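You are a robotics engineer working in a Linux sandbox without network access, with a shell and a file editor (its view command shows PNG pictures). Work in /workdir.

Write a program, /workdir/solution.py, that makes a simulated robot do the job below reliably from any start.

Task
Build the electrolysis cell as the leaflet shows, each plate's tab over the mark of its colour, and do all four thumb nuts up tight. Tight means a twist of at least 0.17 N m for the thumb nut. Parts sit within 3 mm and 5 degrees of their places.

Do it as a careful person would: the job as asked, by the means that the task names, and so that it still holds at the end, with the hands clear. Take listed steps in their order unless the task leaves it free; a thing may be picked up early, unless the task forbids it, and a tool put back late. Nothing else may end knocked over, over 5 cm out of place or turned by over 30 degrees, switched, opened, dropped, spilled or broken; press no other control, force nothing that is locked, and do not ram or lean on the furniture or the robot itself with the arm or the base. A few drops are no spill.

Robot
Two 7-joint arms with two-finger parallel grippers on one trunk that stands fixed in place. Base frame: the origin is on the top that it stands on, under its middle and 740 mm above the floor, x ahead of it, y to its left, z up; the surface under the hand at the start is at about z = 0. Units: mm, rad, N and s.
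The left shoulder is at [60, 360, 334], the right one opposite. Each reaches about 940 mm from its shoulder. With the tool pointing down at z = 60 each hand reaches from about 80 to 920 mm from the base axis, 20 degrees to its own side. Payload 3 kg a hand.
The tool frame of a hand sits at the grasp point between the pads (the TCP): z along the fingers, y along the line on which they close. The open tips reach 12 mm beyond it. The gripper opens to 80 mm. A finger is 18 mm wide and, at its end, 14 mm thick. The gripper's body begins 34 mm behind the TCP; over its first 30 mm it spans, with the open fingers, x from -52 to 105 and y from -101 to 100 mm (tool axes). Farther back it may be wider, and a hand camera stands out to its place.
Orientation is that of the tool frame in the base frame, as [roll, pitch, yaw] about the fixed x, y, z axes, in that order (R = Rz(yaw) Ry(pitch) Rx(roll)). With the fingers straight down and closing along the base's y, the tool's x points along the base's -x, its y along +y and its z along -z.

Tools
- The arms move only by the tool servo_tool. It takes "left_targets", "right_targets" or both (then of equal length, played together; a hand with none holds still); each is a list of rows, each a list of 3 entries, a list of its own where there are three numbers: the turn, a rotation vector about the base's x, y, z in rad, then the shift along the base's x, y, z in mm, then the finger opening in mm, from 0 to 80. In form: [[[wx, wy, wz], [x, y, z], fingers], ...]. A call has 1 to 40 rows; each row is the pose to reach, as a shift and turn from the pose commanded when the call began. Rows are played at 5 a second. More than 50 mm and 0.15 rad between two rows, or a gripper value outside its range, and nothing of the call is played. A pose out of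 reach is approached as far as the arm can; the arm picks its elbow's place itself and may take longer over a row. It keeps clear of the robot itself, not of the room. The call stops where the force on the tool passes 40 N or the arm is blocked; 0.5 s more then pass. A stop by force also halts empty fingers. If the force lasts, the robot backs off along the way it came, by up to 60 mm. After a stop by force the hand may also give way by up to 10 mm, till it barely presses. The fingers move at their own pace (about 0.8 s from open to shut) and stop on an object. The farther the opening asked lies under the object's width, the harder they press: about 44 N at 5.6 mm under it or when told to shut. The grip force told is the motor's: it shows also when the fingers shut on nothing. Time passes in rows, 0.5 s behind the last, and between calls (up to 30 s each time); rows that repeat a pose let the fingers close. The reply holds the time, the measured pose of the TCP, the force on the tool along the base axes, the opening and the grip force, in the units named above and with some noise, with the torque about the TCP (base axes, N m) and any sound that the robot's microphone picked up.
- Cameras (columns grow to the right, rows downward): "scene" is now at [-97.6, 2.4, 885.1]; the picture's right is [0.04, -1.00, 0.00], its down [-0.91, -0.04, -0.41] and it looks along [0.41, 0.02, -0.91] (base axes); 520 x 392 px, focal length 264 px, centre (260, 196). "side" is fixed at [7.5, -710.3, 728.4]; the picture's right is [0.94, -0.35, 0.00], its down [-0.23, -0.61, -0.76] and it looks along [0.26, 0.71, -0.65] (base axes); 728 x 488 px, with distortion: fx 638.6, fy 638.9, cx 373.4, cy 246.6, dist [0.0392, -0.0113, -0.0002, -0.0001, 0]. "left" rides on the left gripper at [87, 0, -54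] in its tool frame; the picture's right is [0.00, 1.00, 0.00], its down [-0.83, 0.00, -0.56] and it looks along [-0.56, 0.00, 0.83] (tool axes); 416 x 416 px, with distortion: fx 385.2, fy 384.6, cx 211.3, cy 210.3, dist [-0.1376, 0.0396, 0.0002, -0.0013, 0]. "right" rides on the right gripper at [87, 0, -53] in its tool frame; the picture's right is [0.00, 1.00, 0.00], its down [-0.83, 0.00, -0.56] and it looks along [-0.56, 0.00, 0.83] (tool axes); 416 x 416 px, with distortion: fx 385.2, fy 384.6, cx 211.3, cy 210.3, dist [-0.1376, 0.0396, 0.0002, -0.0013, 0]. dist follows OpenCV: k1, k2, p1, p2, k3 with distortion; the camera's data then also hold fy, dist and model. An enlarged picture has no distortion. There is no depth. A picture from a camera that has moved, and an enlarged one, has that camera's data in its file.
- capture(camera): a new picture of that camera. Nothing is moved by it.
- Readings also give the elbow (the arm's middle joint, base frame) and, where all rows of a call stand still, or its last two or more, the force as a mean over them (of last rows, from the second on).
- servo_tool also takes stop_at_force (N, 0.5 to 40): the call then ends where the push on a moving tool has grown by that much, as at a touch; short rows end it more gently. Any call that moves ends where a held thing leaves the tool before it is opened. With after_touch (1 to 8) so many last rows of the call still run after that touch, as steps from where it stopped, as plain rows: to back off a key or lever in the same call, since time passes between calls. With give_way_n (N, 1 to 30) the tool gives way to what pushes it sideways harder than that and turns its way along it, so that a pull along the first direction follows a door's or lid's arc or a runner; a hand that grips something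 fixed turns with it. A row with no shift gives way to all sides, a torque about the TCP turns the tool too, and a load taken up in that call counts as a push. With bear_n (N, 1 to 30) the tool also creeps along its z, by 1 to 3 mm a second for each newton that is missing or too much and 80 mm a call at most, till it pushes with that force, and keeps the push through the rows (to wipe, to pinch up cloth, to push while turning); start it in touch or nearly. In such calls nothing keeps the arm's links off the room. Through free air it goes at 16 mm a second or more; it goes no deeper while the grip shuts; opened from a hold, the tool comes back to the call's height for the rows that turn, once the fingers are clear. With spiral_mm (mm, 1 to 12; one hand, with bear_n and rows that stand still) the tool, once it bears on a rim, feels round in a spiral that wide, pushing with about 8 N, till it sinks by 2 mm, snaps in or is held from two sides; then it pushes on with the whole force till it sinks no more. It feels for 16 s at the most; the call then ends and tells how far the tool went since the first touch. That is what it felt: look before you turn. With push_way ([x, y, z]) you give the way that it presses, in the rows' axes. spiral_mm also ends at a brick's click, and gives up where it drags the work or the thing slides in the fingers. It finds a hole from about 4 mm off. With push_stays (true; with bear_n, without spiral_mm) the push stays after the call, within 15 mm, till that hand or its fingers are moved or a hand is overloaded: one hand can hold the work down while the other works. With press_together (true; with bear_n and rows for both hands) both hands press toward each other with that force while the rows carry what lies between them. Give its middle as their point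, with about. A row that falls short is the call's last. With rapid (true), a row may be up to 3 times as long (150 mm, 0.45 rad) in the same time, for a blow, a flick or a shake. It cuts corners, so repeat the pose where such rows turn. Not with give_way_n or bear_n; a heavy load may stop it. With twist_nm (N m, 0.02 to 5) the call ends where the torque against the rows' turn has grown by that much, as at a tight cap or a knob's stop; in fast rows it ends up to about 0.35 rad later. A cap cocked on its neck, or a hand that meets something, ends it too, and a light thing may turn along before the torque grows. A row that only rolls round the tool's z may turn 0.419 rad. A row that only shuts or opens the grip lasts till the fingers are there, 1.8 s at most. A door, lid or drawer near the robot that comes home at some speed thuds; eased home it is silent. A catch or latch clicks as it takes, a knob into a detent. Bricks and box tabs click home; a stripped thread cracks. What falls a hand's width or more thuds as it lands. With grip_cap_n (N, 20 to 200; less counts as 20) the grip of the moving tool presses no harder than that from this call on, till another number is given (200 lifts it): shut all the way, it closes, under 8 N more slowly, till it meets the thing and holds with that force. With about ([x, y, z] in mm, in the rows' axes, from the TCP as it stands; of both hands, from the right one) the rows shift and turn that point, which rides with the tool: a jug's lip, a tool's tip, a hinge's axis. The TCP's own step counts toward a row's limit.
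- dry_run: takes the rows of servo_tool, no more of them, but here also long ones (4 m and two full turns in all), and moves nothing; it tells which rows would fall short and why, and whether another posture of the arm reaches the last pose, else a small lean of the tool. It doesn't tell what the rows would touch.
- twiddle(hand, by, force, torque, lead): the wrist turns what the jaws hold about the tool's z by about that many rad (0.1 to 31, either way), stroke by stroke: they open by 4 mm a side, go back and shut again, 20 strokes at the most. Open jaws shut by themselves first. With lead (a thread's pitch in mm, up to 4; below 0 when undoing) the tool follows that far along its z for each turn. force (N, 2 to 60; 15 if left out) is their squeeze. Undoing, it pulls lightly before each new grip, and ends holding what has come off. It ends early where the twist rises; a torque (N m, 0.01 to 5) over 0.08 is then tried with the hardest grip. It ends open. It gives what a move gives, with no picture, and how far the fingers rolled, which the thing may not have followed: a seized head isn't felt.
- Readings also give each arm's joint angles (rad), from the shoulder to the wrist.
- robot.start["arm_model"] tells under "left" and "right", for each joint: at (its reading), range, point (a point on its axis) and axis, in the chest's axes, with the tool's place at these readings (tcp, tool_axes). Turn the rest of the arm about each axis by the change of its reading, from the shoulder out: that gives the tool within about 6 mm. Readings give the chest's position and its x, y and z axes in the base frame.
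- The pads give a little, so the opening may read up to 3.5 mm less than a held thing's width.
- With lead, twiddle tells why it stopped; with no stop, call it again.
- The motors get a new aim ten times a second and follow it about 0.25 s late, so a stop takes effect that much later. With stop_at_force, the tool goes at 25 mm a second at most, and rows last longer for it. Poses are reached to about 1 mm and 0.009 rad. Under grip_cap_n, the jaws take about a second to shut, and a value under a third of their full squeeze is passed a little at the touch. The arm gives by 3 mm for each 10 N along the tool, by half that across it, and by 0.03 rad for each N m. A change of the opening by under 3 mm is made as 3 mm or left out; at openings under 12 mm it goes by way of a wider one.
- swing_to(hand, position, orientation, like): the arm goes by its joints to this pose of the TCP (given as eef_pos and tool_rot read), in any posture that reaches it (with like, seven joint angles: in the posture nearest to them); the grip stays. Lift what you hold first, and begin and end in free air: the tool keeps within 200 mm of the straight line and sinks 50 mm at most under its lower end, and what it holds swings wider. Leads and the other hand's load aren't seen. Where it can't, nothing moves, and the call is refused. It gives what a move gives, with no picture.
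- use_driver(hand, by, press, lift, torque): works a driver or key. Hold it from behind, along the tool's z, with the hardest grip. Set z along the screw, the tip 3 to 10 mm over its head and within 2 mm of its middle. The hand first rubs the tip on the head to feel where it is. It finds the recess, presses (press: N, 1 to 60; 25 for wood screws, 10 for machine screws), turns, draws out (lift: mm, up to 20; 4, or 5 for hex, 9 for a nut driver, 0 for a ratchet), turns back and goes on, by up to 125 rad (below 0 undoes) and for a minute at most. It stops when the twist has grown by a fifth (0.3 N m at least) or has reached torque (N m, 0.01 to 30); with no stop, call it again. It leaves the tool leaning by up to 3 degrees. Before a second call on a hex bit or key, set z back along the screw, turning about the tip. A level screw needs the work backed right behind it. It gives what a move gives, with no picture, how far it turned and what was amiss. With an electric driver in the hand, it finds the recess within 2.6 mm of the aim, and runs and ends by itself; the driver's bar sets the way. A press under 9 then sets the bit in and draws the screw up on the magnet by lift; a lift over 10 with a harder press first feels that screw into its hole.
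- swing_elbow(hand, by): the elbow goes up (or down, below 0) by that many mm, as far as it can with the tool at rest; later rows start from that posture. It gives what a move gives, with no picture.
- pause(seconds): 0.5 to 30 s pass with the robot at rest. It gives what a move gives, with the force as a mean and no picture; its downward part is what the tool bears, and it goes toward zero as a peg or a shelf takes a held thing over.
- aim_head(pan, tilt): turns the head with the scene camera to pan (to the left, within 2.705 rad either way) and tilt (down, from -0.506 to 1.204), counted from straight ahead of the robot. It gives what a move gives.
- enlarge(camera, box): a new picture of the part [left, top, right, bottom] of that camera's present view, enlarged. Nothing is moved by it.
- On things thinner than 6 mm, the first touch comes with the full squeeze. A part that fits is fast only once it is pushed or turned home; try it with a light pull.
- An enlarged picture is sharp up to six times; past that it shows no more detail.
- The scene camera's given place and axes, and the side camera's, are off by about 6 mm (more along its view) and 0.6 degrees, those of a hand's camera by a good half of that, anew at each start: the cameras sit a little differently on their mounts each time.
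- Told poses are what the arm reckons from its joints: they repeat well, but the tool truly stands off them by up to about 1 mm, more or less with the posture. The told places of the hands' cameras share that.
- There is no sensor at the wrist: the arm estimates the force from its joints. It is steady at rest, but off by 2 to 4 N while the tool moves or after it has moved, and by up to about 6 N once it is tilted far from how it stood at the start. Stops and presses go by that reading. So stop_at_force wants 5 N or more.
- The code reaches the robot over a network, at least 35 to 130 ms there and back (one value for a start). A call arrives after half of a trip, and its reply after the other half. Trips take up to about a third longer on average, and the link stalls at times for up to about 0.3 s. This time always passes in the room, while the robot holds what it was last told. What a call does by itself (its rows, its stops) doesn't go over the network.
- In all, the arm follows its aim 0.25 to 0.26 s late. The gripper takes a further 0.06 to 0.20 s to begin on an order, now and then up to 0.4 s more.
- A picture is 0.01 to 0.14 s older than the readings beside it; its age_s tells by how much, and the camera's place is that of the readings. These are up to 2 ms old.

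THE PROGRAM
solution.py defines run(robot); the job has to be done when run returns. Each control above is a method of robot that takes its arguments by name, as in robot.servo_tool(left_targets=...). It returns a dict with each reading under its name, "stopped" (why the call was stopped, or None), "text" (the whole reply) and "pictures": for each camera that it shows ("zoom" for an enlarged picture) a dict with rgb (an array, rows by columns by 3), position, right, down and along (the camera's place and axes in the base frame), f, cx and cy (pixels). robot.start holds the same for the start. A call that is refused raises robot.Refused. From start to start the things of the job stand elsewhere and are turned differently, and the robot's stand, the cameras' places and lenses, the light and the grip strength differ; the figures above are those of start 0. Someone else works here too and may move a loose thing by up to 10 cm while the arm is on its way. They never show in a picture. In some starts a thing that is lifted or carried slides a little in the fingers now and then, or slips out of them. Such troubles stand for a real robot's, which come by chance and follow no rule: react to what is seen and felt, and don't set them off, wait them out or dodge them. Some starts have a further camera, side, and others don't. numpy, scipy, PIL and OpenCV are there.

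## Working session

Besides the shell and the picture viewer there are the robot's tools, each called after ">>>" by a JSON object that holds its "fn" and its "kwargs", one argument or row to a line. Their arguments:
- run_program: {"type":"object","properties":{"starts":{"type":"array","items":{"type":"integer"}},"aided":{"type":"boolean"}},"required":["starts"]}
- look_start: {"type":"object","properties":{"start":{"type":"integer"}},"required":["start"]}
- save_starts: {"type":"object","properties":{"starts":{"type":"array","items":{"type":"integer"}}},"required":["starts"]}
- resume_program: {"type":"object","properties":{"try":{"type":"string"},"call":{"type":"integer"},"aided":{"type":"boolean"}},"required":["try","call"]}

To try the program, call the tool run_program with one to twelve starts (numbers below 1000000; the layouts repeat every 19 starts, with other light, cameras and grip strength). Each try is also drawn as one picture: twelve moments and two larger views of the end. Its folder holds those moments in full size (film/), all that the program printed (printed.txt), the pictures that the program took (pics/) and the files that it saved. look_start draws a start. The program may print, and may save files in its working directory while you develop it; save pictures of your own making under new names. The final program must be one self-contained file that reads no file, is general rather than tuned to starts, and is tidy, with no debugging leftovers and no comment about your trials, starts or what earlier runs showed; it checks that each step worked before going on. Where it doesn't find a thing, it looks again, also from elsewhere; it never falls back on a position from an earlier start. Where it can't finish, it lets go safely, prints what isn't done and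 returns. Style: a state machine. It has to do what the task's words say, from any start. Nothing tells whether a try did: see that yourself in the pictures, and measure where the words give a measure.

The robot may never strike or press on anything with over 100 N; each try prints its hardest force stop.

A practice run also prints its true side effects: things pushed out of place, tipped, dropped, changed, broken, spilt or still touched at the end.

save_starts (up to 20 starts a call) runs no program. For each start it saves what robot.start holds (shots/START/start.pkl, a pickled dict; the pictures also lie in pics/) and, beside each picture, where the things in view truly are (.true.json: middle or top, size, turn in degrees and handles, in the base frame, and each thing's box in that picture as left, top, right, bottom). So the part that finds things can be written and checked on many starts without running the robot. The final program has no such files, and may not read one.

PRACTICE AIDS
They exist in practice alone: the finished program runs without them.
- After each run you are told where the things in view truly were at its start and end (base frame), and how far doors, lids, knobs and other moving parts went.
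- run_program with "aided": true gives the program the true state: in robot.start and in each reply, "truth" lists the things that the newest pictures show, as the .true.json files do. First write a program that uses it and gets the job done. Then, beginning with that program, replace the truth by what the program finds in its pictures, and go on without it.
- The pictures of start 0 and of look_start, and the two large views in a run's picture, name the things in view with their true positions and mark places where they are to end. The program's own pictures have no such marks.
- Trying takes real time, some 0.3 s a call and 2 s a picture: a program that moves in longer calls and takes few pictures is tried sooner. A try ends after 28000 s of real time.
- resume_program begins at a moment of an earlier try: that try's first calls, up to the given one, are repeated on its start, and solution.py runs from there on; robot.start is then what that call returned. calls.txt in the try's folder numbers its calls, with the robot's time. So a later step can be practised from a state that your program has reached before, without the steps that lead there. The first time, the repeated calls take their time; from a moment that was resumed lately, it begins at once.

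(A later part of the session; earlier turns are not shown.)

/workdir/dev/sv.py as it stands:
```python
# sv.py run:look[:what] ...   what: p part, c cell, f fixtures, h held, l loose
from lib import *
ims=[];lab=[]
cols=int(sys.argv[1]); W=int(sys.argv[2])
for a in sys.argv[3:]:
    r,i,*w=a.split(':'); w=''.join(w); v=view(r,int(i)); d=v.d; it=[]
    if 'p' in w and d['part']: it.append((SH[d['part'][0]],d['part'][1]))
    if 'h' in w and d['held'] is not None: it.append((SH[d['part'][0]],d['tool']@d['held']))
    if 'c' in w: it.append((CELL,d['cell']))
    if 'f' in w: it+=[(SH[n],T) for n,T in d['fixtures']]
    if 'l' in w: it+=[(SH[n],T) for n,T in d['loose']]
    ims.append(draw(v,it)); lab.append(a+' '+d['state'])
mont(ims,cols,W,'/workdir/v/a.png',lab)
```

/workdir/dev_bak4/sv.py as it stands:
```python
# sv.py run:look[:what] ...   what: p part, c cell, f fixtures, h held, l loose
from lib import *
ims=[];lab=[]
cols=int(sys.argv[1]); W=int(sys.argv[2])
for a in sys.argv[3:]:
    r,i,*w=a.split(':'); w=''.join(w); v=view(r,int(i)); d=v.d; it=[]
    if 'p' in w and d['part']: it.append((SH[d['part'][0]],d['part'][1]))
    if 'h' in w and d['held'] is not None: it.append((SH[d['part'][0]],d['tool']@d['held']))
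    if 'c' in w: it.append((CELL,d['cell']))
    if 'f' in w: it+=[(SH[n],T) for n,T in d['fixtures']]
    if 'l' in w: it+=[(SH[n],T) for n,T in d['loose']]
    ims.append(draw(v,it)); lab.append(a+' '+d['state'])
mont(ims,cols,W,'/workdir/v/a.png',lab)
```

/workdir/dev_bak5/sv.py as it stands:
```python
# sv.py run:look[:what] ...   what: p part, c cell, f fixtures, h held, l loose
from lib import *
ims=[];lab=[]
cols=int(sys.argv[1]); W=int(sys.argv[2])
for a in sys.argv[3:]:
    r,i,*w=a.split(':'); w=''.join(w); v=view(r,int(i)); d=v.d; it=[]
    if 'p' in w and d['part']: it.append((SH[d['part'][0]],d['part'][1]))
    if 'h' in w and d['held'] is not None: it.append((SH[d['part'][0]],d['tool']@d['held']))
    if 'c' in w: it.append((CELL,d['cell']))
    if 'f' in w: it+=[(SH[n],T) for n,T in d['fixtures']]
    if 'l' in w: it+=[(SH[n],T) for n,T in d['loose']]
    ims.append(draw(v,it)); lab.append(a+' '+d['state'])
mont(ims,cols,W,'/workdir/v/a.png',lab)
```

View /workdir/v/a.png

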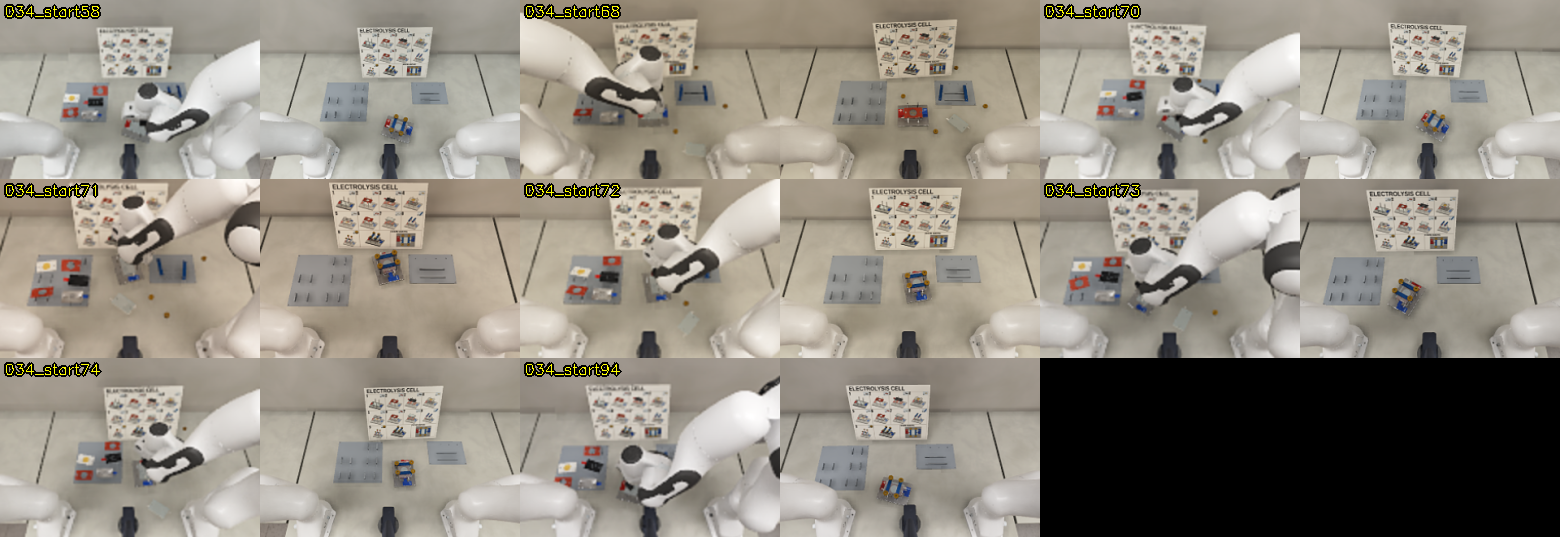

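```bash
cd /workdir/runs; sed -n 440,500p 034_start68/log.txt | cut -c1-220; echo ...; sed -n 554,575p 034_start68/log.txt | cut -c1-220
```

```text
  look 48 l
    best_fit cell base (276.1 -14.2 0.0 y-88 t0) 0.69  err[ 0.1 -0.2  0. ] tt0
    fit cell base (276.1 -14.2 0.0 y-88 t0) 0.69  err[ 0.1 -0.2  0. ] tt0
    best_fit gasket (275.5 -14.2 43.9 y92 t1) 0.81  err[-0.5 -0.2 -1.1] tt0
CHOOSE top block 5
   plan left (95.0 -212.7 20.7 y80 t159) c3.6 w56.0 o66   part (95.5 -215.6 12.9 y82 t6) held None cpu1
APPROACH top block 5
  #267 369.6 swing l  [  90.2 -212.8  130.8] y80 t21 w 64.0 g 0.1 F [0.4, 0.3, 1.1] Mz -0.1  
  look 49 l
    locate top block (95.9 -219.9 7.8 y82 t0) 0.60  err[-0.1 -0.9 -1.2] tt0
  #270 372.0 servo l  [  90.5 -212.5  130.7] y80 t21 w 66.8 g 0.0 F [0.4, 0.2, 1.0] Mz -0.09  
  #271 375.4 servo l {'stop_at_force': 12.0} [  96.6 -215.9   61.6] y82 t20 w 66.8 g 0.1 F [-0.5, -1.3, 0.5] Mz -0.07  
  look 50 l
    locate top block (96.1 -219.3 8.7 y82 t0) 0.61  err[ 0.1 -0.3 -0.3] tt0
   plan left (96.5 -216.1 16.5 y82 t160) c1.8 w56.0 o66   part (96.1 -218.8 9.0 y82 t0) held None cpu1
GRIP top block 5
  #274 377.7 servo l  [  96.4 -215.5   51.5] y82 t20 w 66.8 g 0.1 F [-0.3, -1.8, 0.6] Mz 0.14  
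  #275 379.1 servo l {'stop_at_force': 8.0} [  96.4 -216.1   32.5] y82 t20 w 66.8 g 0.0 F [0.1, -1.4, 1.6] Mz -0.06  
  #276 380.4 servo l {'stop_at_force': 5.0} [  96.2 -215.2   16.6] y82 t20 w 66.8 g 0.1 F [0.2, -0.5, 1.1] Mz -0.09  
  #277 381.9 servo l {'grip_cap_n': 30} [  96.4 -216.3   16.8] y82 t20 w 55.6 g 31.9 F [-0.3, -0.5, -0.7] Mz -0.05  
  #278 383.1 servo l  [  96.2 -216.1   31.4] y82 t20 w 55.6 g 31.9 F [-0.3, -1.1, -2.3] Mz -0.12  
  #279 384.7 servo l  [  96.4 -215.3   59.5] y82 t19 w 55.6 g 31.1 F [0.0, 1.3, -7.5] Mz -0.05  
  #280 386.4 servo l  [  96.7 -216.1  127. ] y82 t20 w 55.6 g 31.3 F [0.0, -0.7, -2.6] Mz -0.27  
CARRY top block 5
  look 51 l
    best_fit top block (96.1 -223.4 125.0 y82 t0) 0.31  err[ 0.1 -6.4  9. ] tt34
   plan left (96.5 -216.1 16.5 y82 t160) c1.8 w56.0 o66   part (96.1 -218.8 9.0 y82 t0) held (-6.2 0.4 4.1 y0 t160) cpu0
SET_DOWN top block 5
  #283 391.8 swing l  [ 197.1 -209.7  125.9] y0 t17 w 55.6 g 31.6 F [-0.7, 0.3, -1.8] Mz -0.17  
  #284 392.9 servo l  [ 197.  -209.5   60.4] y-0 t17 w 55.6 g 31.6 F [-0.4, -0.5, -1.2] Mz -0.16  
  #285 394.3 servo l {'stop_at_force': 8.0} [ 197.9 -209.5   48.4] y-0 t17 w 55.6 g 30.8 F [0.1, -1.1, -0.7] Mz -0.08 stopped in row 3 (left hand): the force on the tool changed by as much 
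TROUBLE set_down the left hand did not get where it should: stopped in row 3 (left hand): the force on the tool changed by as much as was asked; the commanded pose now lies on the row's line, as far along as the tool got
RECOVER top block 5
  #286 395.5 servo l  [ 197.7 -209.2   83.8] y-0 t17 w 55.6 g 31.7 F [-0.9, -1.6, -3.7] Mz -0.18  
  #287 396.5 servo l  [ 197.6 -208.   129.3] y-0 t17 w 55.6 g 31.3 F [-1.0, -1.1, -2.8] Mz -0.21  
CARRY top block 5
  look 52 l
    best_fit top block (185.7 -209.1 133.0 y-1 t4) 0.32  err[-12.3  -1.1  14. ] tt36
   plan left (197.2 -209.6 15.5 y-0 t163) c0.5 w56.0 o0   part (96.1 -218.8 9.0 y82 t0) held (-12.6 0.5 0.8 y1 t159) cpu0
SET_DOWN top block 5
  #290 399.5 servo l  [ 271.8 -244.   128. ] y-0 t8 w 55.6 g 31.7 F [-2.1, 0.7, 0.4] Mz -0.03  
  #291 400.6 servo l  [ 272.1 -245.3   62.8] y-0 t8 w 55.6 g 31.0 F [-1.2, -0.1, -0.2] Mz -0.01  
  #292 401.9 servo l {'stop_at_force': 8.0} [ 272.5 -244.9   54.4] y-0 t8 w 55.6 g 30.9 F [0.3, -0.4, -1.5] Mz 0.03 stopped in row 2 (left hand): the force on the tool changed by as much 
TROUBLE set_down the left hand did not get where it should: stopped in row 2 (left hand): the force on the tool changed by as much as was asked; the commanded pose now lies on the row's line, as far along as the tool got
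RECOVER top block 5
  #293 403.1 servo l  [ 272.  -244.1   90.4] y-0 t8 w 55.6 g 31.3 F [-2.0, -1.0, -1.6] Mz -0.14  
  #294 404.2 servo l  [ 270.9 -243.8  131.1] y-0 t8 w 55.6 g 31.3 F [0.3, -1.6, -1.1] Mz -0.25  
CARRY top block 5
  look 53 l
    best_fit top block (264.6 -243.9 130.1 y-0 t11) 0.35  err[-7.4  0.1  9.1] tt44
   plan left (272.5 -244.5 17.8 y-0 t171) c0.2 w56.0 o0   part (96.1 -218.8 9.0 y82 t0) held (-6.1 0.2 1.8 y0 t161) cpu0
SET_DOWN top block 5
  #297 409.1 swing l  [ 260.2 -181.4  128.2] y-90 t9 w 55.6 g 32.4 F [-0.7, -2.1, -0.6] Mz -0.19  
  #298 410.2 servo l  [ 260.4 -181.5   63.5] y-90 t9 w 55.6 g 31.7 F [-0.8, -0.2, 0.3] Mz -0.18  
  #299 411.7 servo l {'stop_at_force': 8.0} [ 260.8 -181.3   52.6] y-90 t9 w 55.6 g 31.7 F [-1.2, -0.4, -1.1] Mz -0.18 stopped in row 3 (left hand): the force on the tool changed by as much 
TROUBLE set_down the left hand did not get where it should: stopped in row 3 (left hand): the force on the tool changed by as much as was asked; the commanded pose now lies on the row's line, as far along as the tool got
RECOVER top block 5
  #300 412.8 servo l  [ 260.1 -180.7   88. ] y-90 t8 w 55.6 g 31.9 F [-0.9, -1.0, -1.5] Mz -0.12  
  #301 413.8 servo l  [ 261.  -180.1  130.7] y-90 t8 w 55.6 g 31.8 F [-1.1, -1.1, -3.6] Mz -0.12  
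CARRY top block 5
  look 54 l
...
SET_DOWN top block 5
  #332 457.6 swing l  [ 313.2 -281.8  189.7] y-0 t0 w 55.6 g 31.1 F [0.1, 0.3, -1.0] Mz -0.08  
  #333 459.9 swing l  [ 253.6 -353.7  126.8] y0 t9 w 55.6 g 31.5 F [-1.2, -0.7, 0.6] Mz -0.15  
  #334 461.1 servo l  [ 253.1 -353.9   61.4] y0 t9 w 55.6 g 30.9 F [-0.6, -0.5, -0.8] Mz -0.01  
  #335 462.1 servo l {'stop_at_force': 8.0} [ 253.3 -353.9   59.9] y0 t9 w 55.6 g 31.8 F [-0.5, -0.7, 1.7] Mz 0.06 stopped in row 2 (left hand): the force on the tool changed by as much 
TROUBLE set_down the left hand did not get where it should: stopped in row 2 (left hand): the force on the tool changed by as much as was asked; the commanded pose now lies on the row's line, as far along as the tool got
RECOVER top block 5
  #336 463.3 servo l  [ 253.4 -353.6   94.3] y0 t9 w 55.6 g 31.4 F [-0.2, -0.6, -0.8] Mz -0.01  
  #337 464.2 servo l  [ 253.  -353.4  130. ] y1 t9 w 55.6 g 31.4 F [0.0, -0.8, -1.6] Mz -0.11  
GIVE_UP top block 5
  #338 467.1 swing l  [ 316.7 -289.8  190.3] y1 t9 w 55.6 g 31.7 F [-0.8, -1.8, -1.8] Mz -0.14  
  #339 469.0 swing l  [ 225.8 -232.5  126.6] y45 t9 w 55.6 g 32.2 F [0.3, -0.9, -1.3] Mz -0.03  
  #340 470.1 servo l  [ 213.7 -262.5   61.1] y45 t9 w 55.6 g 32.0 F [-0.6, -0.1, 0.3] Mz -0.04  
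  #341 471.3 servo l {'stop_at_force': 8.0} [ 213.7 -263.9   59.5] y45 t8 w 55.6 g 31.8 F [-1.4, 0.8, -0.1] Mz -0.09 stopped in row 2 (left hand): the force on the tool changed by as much 
  #342 472.3 servo l {'stop_at_force': 5.0} [ 213.7 -263.6   59.3] y45 t8 w 55.6 g 32.1 F [-0.7, 0.0, 1.1] Mz -0.11 stopped in row 1 (left hand): the force on the tool changed by as much 
  #343 473.8 servo l  [ 213.8 -262.5   59.3] y45 t9 w 63.7 g 0.1 F [-1.2, -1.2, 0.0] Mz -0.15  
FINISH top block 5
  #344 475.1 servo l  [ 213.7 -261.7   94.4] y45 t9 w 63.7 g 0.0 F [0.3, -1.0, 0.0] Mz -0.07  
  #345 476.0 servo l  [ 220.4 -244.6  129.8] y46 t9 w 63.7 g 0.1 F [-1.2, -1.5, -0.6] Mz -0.16  
  #346 477.4 swing l  [ 283.6 -181.3  190.6] y46 t9 w 63.7 g 0.1 F [-0.7, -1.5, -0.2] Mz -0.19  
  #347 479.6 swing l  [431.2 246.3 822.3] y111 t34 w 63.7 g 0.0 F [-0.1, -1.6, 0.8] Mz -0.09  
END 479.6 ['CARRY: the part slipped out of the fingers', 'CHOOSE: there is no way to take the anode pla', 'SET_DOWN: the left hand did not get where it ', 'SET_DOWN: the left hand did not get where it ', 'SET_DOWN: the l
```

```bash
cd /workdir/dev; python3 sv.py 4 400 034_start68:49:f 034_start68:50:f 034_start68:51:f 034_start68:53:f; sed -n '/^def block_shape/,/^def bar_shape/p' m3_shapes.py; sed -n '/^def nut_shape/,/^def cell_shape/p' m3_shapes.py; cd ../runs;  cat 02[3-9]*/log.txt 03*/log.txt | grep -A3 -E "^(CARRY|ALIGN) top" | grep -oE "top block .*\) [0-9.]+ .*tt[0-9]+" | sed -E 's/.*\) ([0-9.]+) .*(tt[0-9]+)/\1\2/' | sort | tr '\n' ' '
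```

```text
def block_shape():
    shape = Shape("top block")
    shape.slab((-46, 46), (-28, 28), (-9, 9))
    shape.holds.append(Hold(shape.boxes[0], 16, ALONG_THE_SIDES))
    for s in (-1, 1):
        shape.circle(s * PIN_X, 0, 3.6, (9, 9), count=8)
        shape.post((s * 52, s * 17, 0), (s * 59, s * 17, 0), 3.0, 4)
        shape.boxes.append(box((s * 46, s * 61), (s * 13, s * 21), (-4, 4)))
    shape.spot((-40, -20, 0, 20, 40), (-21, 0, 21), 9, TINT)
    shape.spot((-40, -20, 0, 20, 40), (-37, 37), 0, -TINT)
    shape.spot((-55, 55), (-17, 0, 17), 0, -TINT)
    return shape


def bar_shape():
def nut_shape():
    """A knurled wheel on a collar."""
    shape = Shape("thumb nut", turns=0)
    shape.circle(0, 0, 11.9, (-2.5, 7.5), YELLOW, count=32, hole=False)
    shape.circle(0, 0, 6.5, (-7.5, -7.5), YELLOW, count=12, hole=False)
    shape.circle(0, 0, 3.2, (7.5, 7.5), count=12)
    shape.post((0, 0, -1), (0, 0, 6), 12.1, 3, YELLOW)
    shape.post((0, 0, -6), (0, 0, -4), 6.5, 2, YELLOW)
    shape.ring_of_spots(7.5, 5, YELLOW)
    shape.ring_of_spots(19, 2, -YELLOW)
    for yaw in np.arange(4) * math.pi / 4:
        shape.boxes += [box((-r, r), (-0.41 * r, 0.41 * r), z).at(flat(0, 0, 0, yaw))
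                        for r, z in ((11, (-2.5, 7.5)), (6, (-7.5, -2.5)))]
    shape.covers = [solid.grown(-0.4) for solid in shape.boxes[::2]]
    across = box((-5, 5), (-12, 12), (-2.5, 7.5))
    shape.holds = [Hold(across.at(flat(0, 0, 0, n * math.pi / 12)), 12.5) for n in range(12)]
    return shape


def cell_shape():
0.12tt0 0.13tt0 0.13tt0 0.13tt0 0.14tt0 0.14tt0 0.14tt0 0.15tt0 0.16tt0 0.17tt0 0.17tt0 0.19tt0 0.20tt0 0.20tt0 0.20tt0 0.20tt0 0.21tt0 0.21tt0 0.21tt0 0.22tt0 0.22tt0 0.22tt0 0.22tt48 0.23tt0 0.24tt0 0.24tt47 0.30tt49 0.31tt34 0.32tt36 0.34tt41 0.35tt44 0.35tt47 0.36tt35 0.36tt35 0.46tt1 0.46tt48 0.52tt1 0.53tt1 0.54tt0 0.54tt1 0.57tt0 0.57tt0 0.57tt0 0.58tt0 0.58tt0 0.59tt0 0.59tt0 0.59tt0 0.60tt0 0.60tt0 0.60tt0 0.60tt0 0.60tt0 0.60tt0 0.60tt1 0.61tt0 0.61tt0 0.61tt0 0.61tt0 0.62tt0 0.62tt0 0.62tt0 0.62tt0 0.62tt0 0.62tt1 0.63tt0 0.63tt0 0.63tt0 0.63tt0 0.63tt0 0.63tt0 0.63tt0 0.63tt0 0.63tt0 0.63tt0 0.63tt0 0.63tt0 0.63tt0 0.63tt0 0.63tt0 0.64tt0 0.64tt0 0.64tt0 0.64tt0 0.64tt0 0.64tt1 0.64tt1 0.64tt1 0.65tt0 0.65tt0 0.65tt0 0.65tt0 0.65tt0 0.65tt0 0.65tt1 0.65tt1 0.65tt1 0.66tt0 0.66tt0 0.66tt0 0.66tt1 0.66tt37 0.67tt0 0.67tt0 0.67tt0 0.68tt0 0.69tt0 0.69tt1 0.70tt0 0.70tt1 
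```

View /workdir/v/a.png

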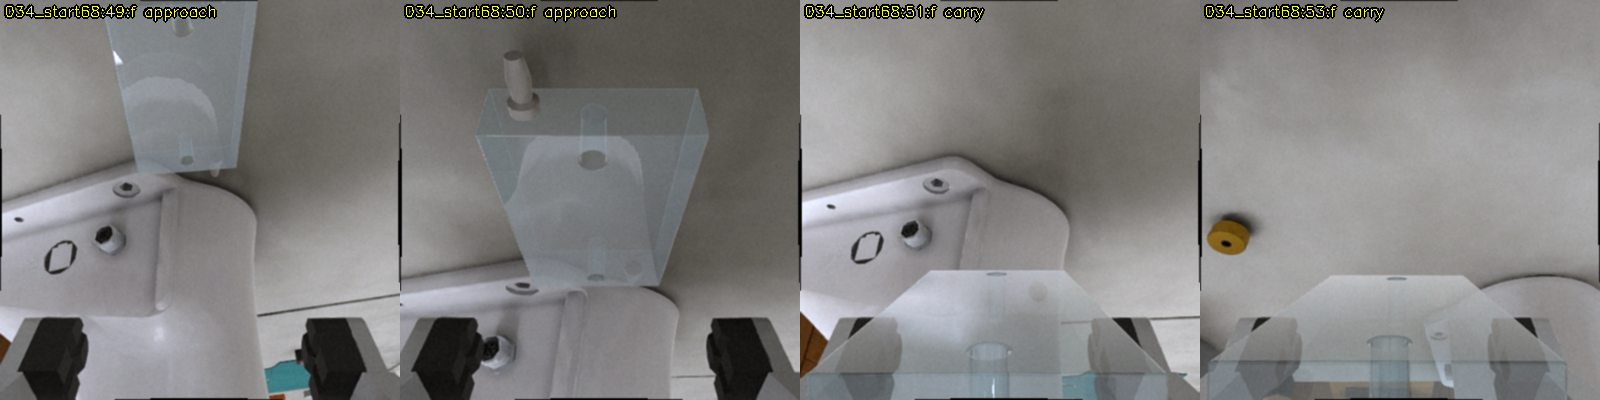

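```bash
cd /workdir/dev; wc -l m*.py; cat m0_head.py m1_body.py
```

```text
    91 m0_head.py
   283 m1_body.py
   146 m2_arms.py
   309 m3_shapes.py
   374 m4_sight.py
   350 m5_plan.py
   263 m6_world.py
   573 m7_job.py
    27 mk_nuts.py
    14 mont.py
  2430 total
"""Builds the electrolysis cell: five sheets, the top block, two clamp bars and four thumb nuts.

The head camera finds things roughly. The hand cameras, calibrated on the cell's coloured marks,
fit edge models of the parts before each grip, in the grip, and after each part is put on.
Lengths are in mm, angles in rad; a pose is a 4 x 4 matrix in the base frame.
"""
import copy
import heapq
import itertools
import math
from dataclasses import dataclass, field, replace
from enum import Enum, auto

import cv2
import numpy as np
from scipy.spatial.transform import Rotation

HANDS = ("left", "right")
OTHER = {"left": "right", "right": "left"}


class Trouble(Exception):
    """A step did not work out; the state machine decides what to try next."""


class Refusal(Trouble):
    """The robot refused a call and did not move."""


class HeldBack(Trouble):
    """The robot ended a move short of its goal, to keep clear of itself."""


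# ---------------------------------------------------------------- poses

def pose(shift=(0, 0, 0), turn=(0, 0, 0)):
    """The pose with this position and rotation vector."""
    T = np.eye(4)
    T[:3, :3] = Rotation.from_rotvec(np.array(turn, float)).as_matrix()
    T[:3, 3] = shift
    return T


def flat(x, y, z, yaw):
    return pose((x, y, z), (0, 0, yaw))


def moved(T, shift):
    """T shifted along the base axes."""
    return pose(shift) @ T


def inverse(T):
    return np.linalg.inv(T)


def carry(T, points):
    return np.asarray(points, float) @ T[:3, :3].T + T[:3, 3]


def turn_of(R):
    return Rotation.from_matrix(R[:3, :3]).as_rotvec()


def euler_of(T):
    """Roll, pitch and yaw."""
    return [math.atan2(T[2, 1], T[2, 2]), math.atan2(-T[2, 0], math.hypot(T[0, 0], T[1, 0])), yaw_of(T)]


def yaw_of(T):
    return math.atan2(T[1, 0], T[0, 0])


def tilt_of(T):
    return math.acos(min(1.0, abs(T[2, 2])))


def apart(A, B):
    """The distance and the angle between two poses."""
    return np.linalg.norm(A[:3, 3] - B[:3, 3]), np.linalg.norm(turn_of(A @ inverse(B)))


def between(A, B, share):
    T = pose(turn=share * turn_of(B @ inverse(A))) @ A
    T[:3, 3] = A[:3, 3] + share * (B[:3, 3] - A[:3, 3])
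    return T


DOWN = pose(turn=(math.pi, 0, 0))
HALF_TURN = pose(turn=(0, 0, math.pi))


# ---------------------------------------------------------------- the arms
# The right arm is modelled; the left one is its mirror image.

LINKS = ((0, 333, 0), (0, 0, -1), (0, 316, 1), (82.5, 0, 1), (-82.5, 384, -1), (0, 0, 1), (88, 0, 1))
FOOT = np.array([60.0, -360.0, 1.0])
TOOL_LENGTH = 207.0
JOINT_SIGN = np.array([1, 1, 1, -1, 1, -1, 1.0])
JOINT_ZERO = np.array([0, 0, 0, 0, 0, math.pi, math.pi])
JOINT_LOW = np.array([-2.86, -1.725, -2.86, 0.11, -2.86, -0.57, -3.645])
JOINT_HIGH = np.array([2.86, 1.725, 2.86, 3.035, 2.86, 3.12, 2.075])
MIRROR = {"right": np.eye(4), "left": np.diag([1.0, -1, 1, 1])}
PARKED = np.array([0.3, -0.45, 0, 1.4, 0, 1.6, -0.8])

# Spheres that cover an arm: link, centre in the link's frame, radius.
SPHERES = np.array(
    [(0, 0, 0, 40, 78), (0, 0, 0, 75, 78), (0, 0, 0, 110, 78), (0, 0, 0, 145, 78), (0, -85, 0, 50, 70),
     (1, 0, 0, -130, 60), (1, 0, -35, -70, 60), (1, 0, -30, 0, 60), (1, 0, -70, 0, 60),
     (2, 0, 0, 30, 60), (2, 0, 0, 70, 60), (2, 0, -70, 35, 60), (2, 0, -120, 0, 60), (2, 0, -170, 0, 60),
     (3, 0, 0, -100, 58), (3, 40, 30, -40, 56), (3, 82, 60, 0, 55), (3, 82, 20, 0, 55),
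     (4, 0, 0, 20, 55), (4, 0, 0, 60, 55), (4, -45, 45, 30, 56), (4, -82, 100, 0, 58),
     (5, 0, 0, -230, 58), (5, 0, 35, -180, 50), (5, 0, 75, -130, 32), (5, 0, 82, -80, 34),
     (5, 0, 50, 0, 52), (5, 0, 70, 0, 50), (6, 0, 0, 0, 52), (6, 88, 32, 0, 48), (6, 88, -10, 0, 48),
     (7, 0, 0, -140, 47), (7, 0, -65, -122, 28), (7, 87, 0, -54, 22), (7, 55, 0, -75, 22), (7, -20, 0, -70, 32)]
    + [(7, 0, y, z, 33) for y in (-68, -34, 0, 34, 68) for z in (-66, -80)], float)
SPHERE_LINK = SPHERES[:, 0].astype(int)
RADII = SPHERES[:, 4]
UPPER, LOWER = SPHERE_LINK <= 2, SPHERE_LINK >= 5
MOVING = SPHERE_LINK >= 3
# The post that carries the head leans back from the origin.
POST = np.array([(-8, 0, 20, 48), (-5, 0, 60, 30), (-22, 0, 100, 30)]
                + [(-25 - 0.17 * z, 0, z, 30) for z in range(140, 900, 40)], float)
BODY_MARGIN = 31.0      # what the robot itself keeps free between its parts
FINGERTIPS = np.array([(x, y, 12.0) for x in (-48, 0, 48) for y in (-56, 0, 56)])
DRAWING_AWAY = 0.15     # the slope at which a way leaves a thing that its end is too close to


def link_step(i, angle):
    a, d, sin_twist = LINKS[i]
    cos_twist = 1 - abs(sin_twist)
    c, s = np.cos(angle), np.sin(angle)
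    zero = np.zeros_like(c)
    rows = [[c, -s, zero, zero + a],
            [s * cos_twist, c * cos_twist, zero - sin_twist, zero - d * sin_twist],
            [s * sin_twist, c * sin_twist, zero + cos_twist, zero + d * cos_twist],
            [zero, zero, zero, zero + 1]]
    return np.moveaxis(np.array(rows), -1, 0)


def link_frames(q):
    """The right arm's eight frames, the last one at the TCP, for each row of joint angles."""
    q = np.atleast_2d(q) * JOINT_SIGN + JOINT_ZERO
    frames = [np.tile(pose(FOOT), (len(q), 1, 1))]
    for i in range(7):
        frames.append(frames[-1] @ link_step(i, q[:, i]))
    frames[7][:, :3, 3] += TOOL_LENGTH * frames[7][:, :3, 2]
    return np.stack(frames, 1)


def tool_poses(hand, q):
    return MIRROR[hand] @ link_frames(q)[:, 7] @ MIRROR[hand]


def sphere_centres(hand, q):
    frames = link_frames(q)[:, SPHERE_LINK]
    centres = np.einsum("nkij,kj->nki", frames[..., :3, :3], SPHERES[:, 1:4]) + frames[..., :3, 3]
    return centres @ MIRROR[hand][:3, :3]


def postures(hand, T):
    """Joint angles that give the tool pose T, in closed form for a sweep of the last joint."""
    T = MIRROR[hand] @ T @ MIRROR[hand]
    q7 = np.linspace(JOINT_LOW[6], JOINT_HIGH[6], 150) + JOINT_ZERO[6]
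    R6 = T[:3, :3] @ link_step(6, q7)[:, :3, :3].transpose(0, 2, 1)
    to_shoulder = FOOT + (0, 0, 333) - (T[:3, 3] - TOOL_LENGTH * T[:3, 2] - 88 * R6[:, :, 0])
    upper, fore = math.hypot(82.5, 316), math.hypot(82.5, 384)
    cos_elbow = (upper ** 2 + fore ** 2 - (to_shoulder ** 2).sum(1)) / (2 * upper * fore)
    q4 = np.arccos(np.clip(cos_elbow, -1, 1)) - math.pi - math.atan2(82.5, 316) - math.atan2(82.5, 384)
    vx = 82.5 - 82.5 * np.cos(q4) - 316 * np.sin(q4)
    vy = 82.5 * np.sin(q4) - 316 * np.cos(q4) - 384
    v6 = np.einsum("nij,ni->nj", R6, to_shoulder)
    good = np.flatnonzero((abs(cos_elbow) < 0.995) & (abs(v6[:, 2]) < abs(vx)))
    q5 = np.arcsin(v6[good, 2] / vx[good])
    q5 = np.concatenate([q5, math.pi - q5])
    q4, q7, R6, vx, vy, v6 = (a[np.tile(good, 2)] for a in (q4, q7, R6, vx, vy, v6))
    q6 = np.arctan2(vy, vx * np.cos(q5)) - np.arctan2(v6[:, 1], v6[:, 0])
    R3 = R6 @ (link_step(3, q4) @ link_step(4, q5) @ link_step(5, q6))[:, :3, :3].transpose(0, 2, 1)
    q = np.concatenate([
        np.stack([np.arctan2(s * R3[:, 1, 2], s * R3[:, 0, 2]), s * np.arccos(np.clip(R3[:, 2, 2], -1, 1)),
                  np.arctan2(s * R3[:, 2, 1], -s * R3[:, 2, 0]), q4, q5, q6, q7], 1) for s in (1, -1)])
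    middle = (JOINT_LOW + JOINT_HIGH) / 2
    q = ((q - JOINT_ZERO) * JOINT_SIGN - middle + math.pi) % math.tau - math.pi + middle
    return q[((q > JOINT_LOW) & (q < JOINT_HIGH)).all(1) & (abs(q[:, 2]) < 2.0)]


def follow(hand, q, goal):
    """The postures along a straight move from q to the pose goal, or None if it falls short."""
    start = link_frames(q)[0, 7]
    goal = MIRROR[hand] @ goal @ MIRROR[hand]
    distance, angle = apart(start, goal)
    steps = max(1, math.ceil(distance / 25), math.ceil(angle / 0.15))
    path, q = [], np.array(q, float)
    for step in range(1, steps + 1):
        aim = between(start, goal, step / steps)
        for _ in range(12):
            frames = link_frames(q)[0]
            tool = frames[7]
            error = np.r_[aim[:3, 3] - tool[:3, 3], 300 * turn_of(aim[:3, :3] @ tool[:3, :3].T)]
            if np.linalg.norm(error) < 0.5:
                break
            axes = frames[1:, :3, 2] * JOINT_SIGN[:, None]
            J = np.c_[np.cross(axes, tool[:3, 3] - frames[1:, :3, 3]), 300 * axes].T
            for _ in range(2):
                change = J.T @ np.linalg.solve(J @ J.T + 25 * np.eye(6), error)
                J = J * ~(((q >= JOINT_HIGH) & (change > 0)) | ((q <= JOINT_LOW) & (change < 0)))
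            q = np.clip(q + change, JOINT_LOW, JOINT_HIGH)
        else:
            return None
        path.append(q)


def gaps(centres, radii, others, other_radii):
    """The least gap between two sets of spheres, for each posture."""
    squares = ((centres ** 2).sum(-1)[..., None] + (others ** 2).sum(-1)[..., None, :]
               - 2 * centres @ np.swapaxes(others, -1, -2))
    return (np.sqrt(np.maximum(squares, 0)) - radii[:, None] - other_radii).min((1, 2))


def off_slab(points, T, half):
    """How far points lie outside a box with the pose T and these half sizes."""
    d = abs((points - T[:3, 3]) @ T[:3, :3]) - half
    return np.linalg.norm(np.maximum(d, 0), axis=-1) + np.minimum(d.max(-1), 0)


LEAFLET_DEPTH, LEAFLET_WIDTH, LEAFLET_HEIGHT = 193.0, 420.0, 265.0
LEAFLET_LEAN = 153.0    # how far the board's top lies behind its foot
TABLE_MIDDLE = np.array([330.0, 0, 0])


class Room:
    """What the arms have to keep clear of: each other, the post, the table, the leaflet, the cell."""

    def __init__(self):
        self.leaflet = None
        self.cell = None
        self.load = np.zeros((0, 3))    # the corners of a carried part, in the tool's frame
        self.caution = 0.0              # a further margin, after the robot has held a hand back

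    def off_leaflet(self, points):
        """How far points lie from the leaflet's stand and from the wall behind it."""
        half = np.array([LEAFLET_DEPTH, LEAFLET_WIDTH, LEAFLET_HEIGHT]) / 2
        slope = self.leaflet[:3, :3] @ (-LEAFLET_HEIGHT, 0, LEAFLET_LEAN) / math.hypot(LEAFLET_HEIGHT, LEAFLET_LEAN)
        stand = off_slab(points, self.leaflet @ pose(half * (1, 0, 1)), half)
        stand = np.maximum(stand, (points - self.leaflet[:3, 3]) @ slope - 3)
        return np.minimum(stand, self.leaflet[0, 3] + LEAFLET_DEPTH + 25 - points[..., 0])

    def spares(self, hand, q, other=PARKED, travelling=False):
        """The room to spare, a row for each posture and a column for each danger; below 0 it is too close."""
        centres = sphere_centres(hand, q)
        moving, radii, margin = centres[:, MOVING], RADII[MOVING], BODY_MARGIN + self.caution
        spare = [gaps(centres[:, LOWER], RADII[LOWER], centres[:, UPPER], RADII[UPPER]) - margin,
                 gaps(moving, radii, sphere_centres(OTHER[hand], other)[0], RADII) - margin,
                 gaps(moving, radii, POST[:, :3], POST[:, 3]) - margin]
        arm = SPHERE_LINK[MOVING] < 7
        spare.append((moving[:, arm, 2] - radii[arm]).min(1) - 50)
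        if travelling:
            tools = tool_poses(hand, q)
            tips = np.r_[FINGERTIPS, self.load] @ tools[:, :3, :3].transpose(0, 2, 1) + tools[:, None, :3, 3]
            moving, radii = np.concatenate([moving, tips], 1), np.r_[radii, np.zeros(tips.shape[1])]
            spare.append((moving[..., 2] - radii).min(1) - 55)
            if self.cell is not None:
                spare.append(off_slab(moving, self.cell @ pose((0, 0, 45)), np.array([75, 55, 45])) - radii - 12)
        if self.leaflet is not None:
            spare.append(self.off_leaflet(moving) - radii - (25 if travelling else 6))
        return np.column_stack(spare)

    def clearance(self, hand, q, other=PARKED, travelling=False):
        return self.spares(hand, q, other, travelling).min(1)

    def way_clear(self, hand, q, other, slope=DRAWING_AWAY):
        """Whether a way through these postures is clear, or draws away from what its ends are too close to."""
        spare = self.spares(hand, q, other, travelling=True)
        steps = np.linalg.norm(np.diff(tool_poses(hand, q)[:, :3, 3], axis=0), axis=1)
        gain = slope * np.r_[0, steps.cumsum()][:, None]
        return (spare > np.minimum(0, np.minimum(spare[0] + gain, spare[-1] + gain[-1] - gain)) - 1.5).all()

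    def posture(self, hand, T, near=None, travelling=False):
        """The best clear posture for the tool pose T and its cost, or (None, inf)."""
        q = postures(hand, T)
        q = q[abs(q[:, 4]) < 1.9]
        if len(q) == 0:
            return None, math.inf
        spare = self.clearance(hand, q, travelling=travelling)
        slack = np.minimum(q - JOINT_LOW, JOINT_HIGH - q)
        cost = (np.maximum(0, 1 - slack / (0.3, 0.3, 0.3, 0.12, 0.3, 0.3, 0.45)) ** 2).sum(1) * 2
        cost += 2.5 * np.maximum(0, 1 - spare / 25) + 0.25 * q[:, 2] ** 2 + 0.4 * q[:, 4] ** 2
        if near is not None:
            cost += 0.12 * abs(q - near).sum(1)
        cost[spare < 0] = math.inf
        best = cost.argmin()
        return (q[best], cost[best]) if cost[best] < math.inf else (None, math.inf)

    def glide(self, hand, q, goal):
        """The posture after a straight move from q to the goal, or None if that is not clear."""
        path = follow(hand, q, goal)
        if path is None:
            return None
        spare = self.spares(hand, np.r_[[q], path])
        return path[-1] if (spare > np.minimum(0, spare[0]) - 3).all() else None

    def above(self, hand, q, height):
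        """The posture higher up from which the tool can glide to where it is at q, or None."""
        tool = tool_poses(hand, q)[0]
        inward = (TABLE_MIDDLE - tool[:3, 3]) * (1, 1, 0)
        inward /= np.linalg.norm(inward) + 1e-6
        for up, aside in ((1, 0), (1, 0.5), (0.6, 0), (0.6, 0.6), (0.3, 0.3)):
            high = self.glide(hand, q, moved(tool, height * (aside * inward + (0, 0, up))))
            if high is not None:
                return high
        return None

    def roll_range(self, hand, q):
        """How far the tool can roll back and forth about its z by the last joint alone."""
        reaches = []
        for way in (-1, 1):
            angles = np.arange(1, 30) * 0.2
            sweep = q + np.outer(angles * way * MIRROR[hand][1, 1], np.eye(7)[6])
            clear = (self.clearance(hand, sweep) > 0) & (sweep[:, 6] > JOINT_LOW[6] + 0.4) & (sweep[:, 6] < JOINT_HIGH[6] - 0.4)
            reaches.append(0.2 * np.argmin(clear))
        return reaches

    def leg_clear(self, hand, a, b, other, slope):
        """Whether the joints can go straight from a to b."""
        q = np.linspace(a, b, 5 + int(abs(b - a).max() / 0.04))
        tools = tool_poses(hand, q)[:, :3, 3]
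        chord = np.linspace(tools[0], tools[-1], 30)
        if np.linalg.norm(tools[:, None] - chord, axis=2).min(1).max() > 160:
            return False
        if tools[:, 2].min() < min(tools[0, 2], tools[-1, 2]) - 35:
            return False
        return self.way_clear(hand, q, other, slope)

    def waypoints(self, hand, ends, scattered):
        """Postures that a way between the ends may lead through: next to them, over the table, or at random."""
        stops, chance = [], np.random.default_rng(0)
        for end in ends:
            tool = tool_poses(hand, end)[0]
            for shift in [(0, 0, 90)] + [carry(flat(0, 0, 60, n * math.tau / 8), (90, 0, 0)) for n in range(8)]:
                path = follow(hand, end, moved(tool, shift))
                if path is not None:
                    stops.append(path[-1])
            stops += [np.array([q1, -0.15, 0, 2.2, 0, 1.1, end[6]]) for q1 in (-1.2, -0.5, 0.1, 0.6, 1.0)]
            for spread in (0.2, 0.5) * scattered:
                near = np.clip(chance.normal(end, spread, (40, 7)), JOINT_LOW + 0.1, JOINT_HIGH - 0.1)
                stops += list(near[np.argsort(-self.clearance(hand, near, travelling=True))[:15]])
        return np.array(stops)

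    def route(self, hand, start, goal, other, barred=()):
        """The postures to swing through from start to goal: the shortest chain of clear legs."""
        def usable_leg(a, b, slope):
            refused = any(abs(a - first).max() < 0.1 and abs(b - last).max() < 0.1 for first, last in barred)
            return not refused and self.leg_clear(hand, a, b, other, slope)

        if usable_leg(start, goal, DRAWING_AWAY):
            return [goal]
        for scattered, slope in ((False, DRAWING_AWAY), (True, DRAWING_AWAY), (True, 0)):
            stops = self.waypoints(hand, (start, goal), scattered)
            stops = np.r_[[start, goal], stops[self.clearance(hand, stops, other, travelling=True) > 5]]
            length = abs(stops[:, None] - stops).max(2) + 0.2 * abs(stops[:, None] - stops).sum(2) + 0.8
            frontier, seen = [(0.0, 0.0, [0])], set()
            while frontier:
                _, so_far, chain = heapq.heappop(frontier)
                last = chain[-1]
                if last in seen or (len(chain) > 1 and not usable_leg(stops[chain[-2]], stops[last], slope)):
                    continue
                if last == 1:
                    return list(stops[chain[1:]])
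                seen.add(last)
                for n in set(range(len(stops))) - seen:
                    further = so_far + length[last, n]
                    heapq.heappush(frontier, (further + length[n, 1] * (n != 1), further, chain + [n]))
        raise Trouble(f"the {hand} arm has no clear way")
```

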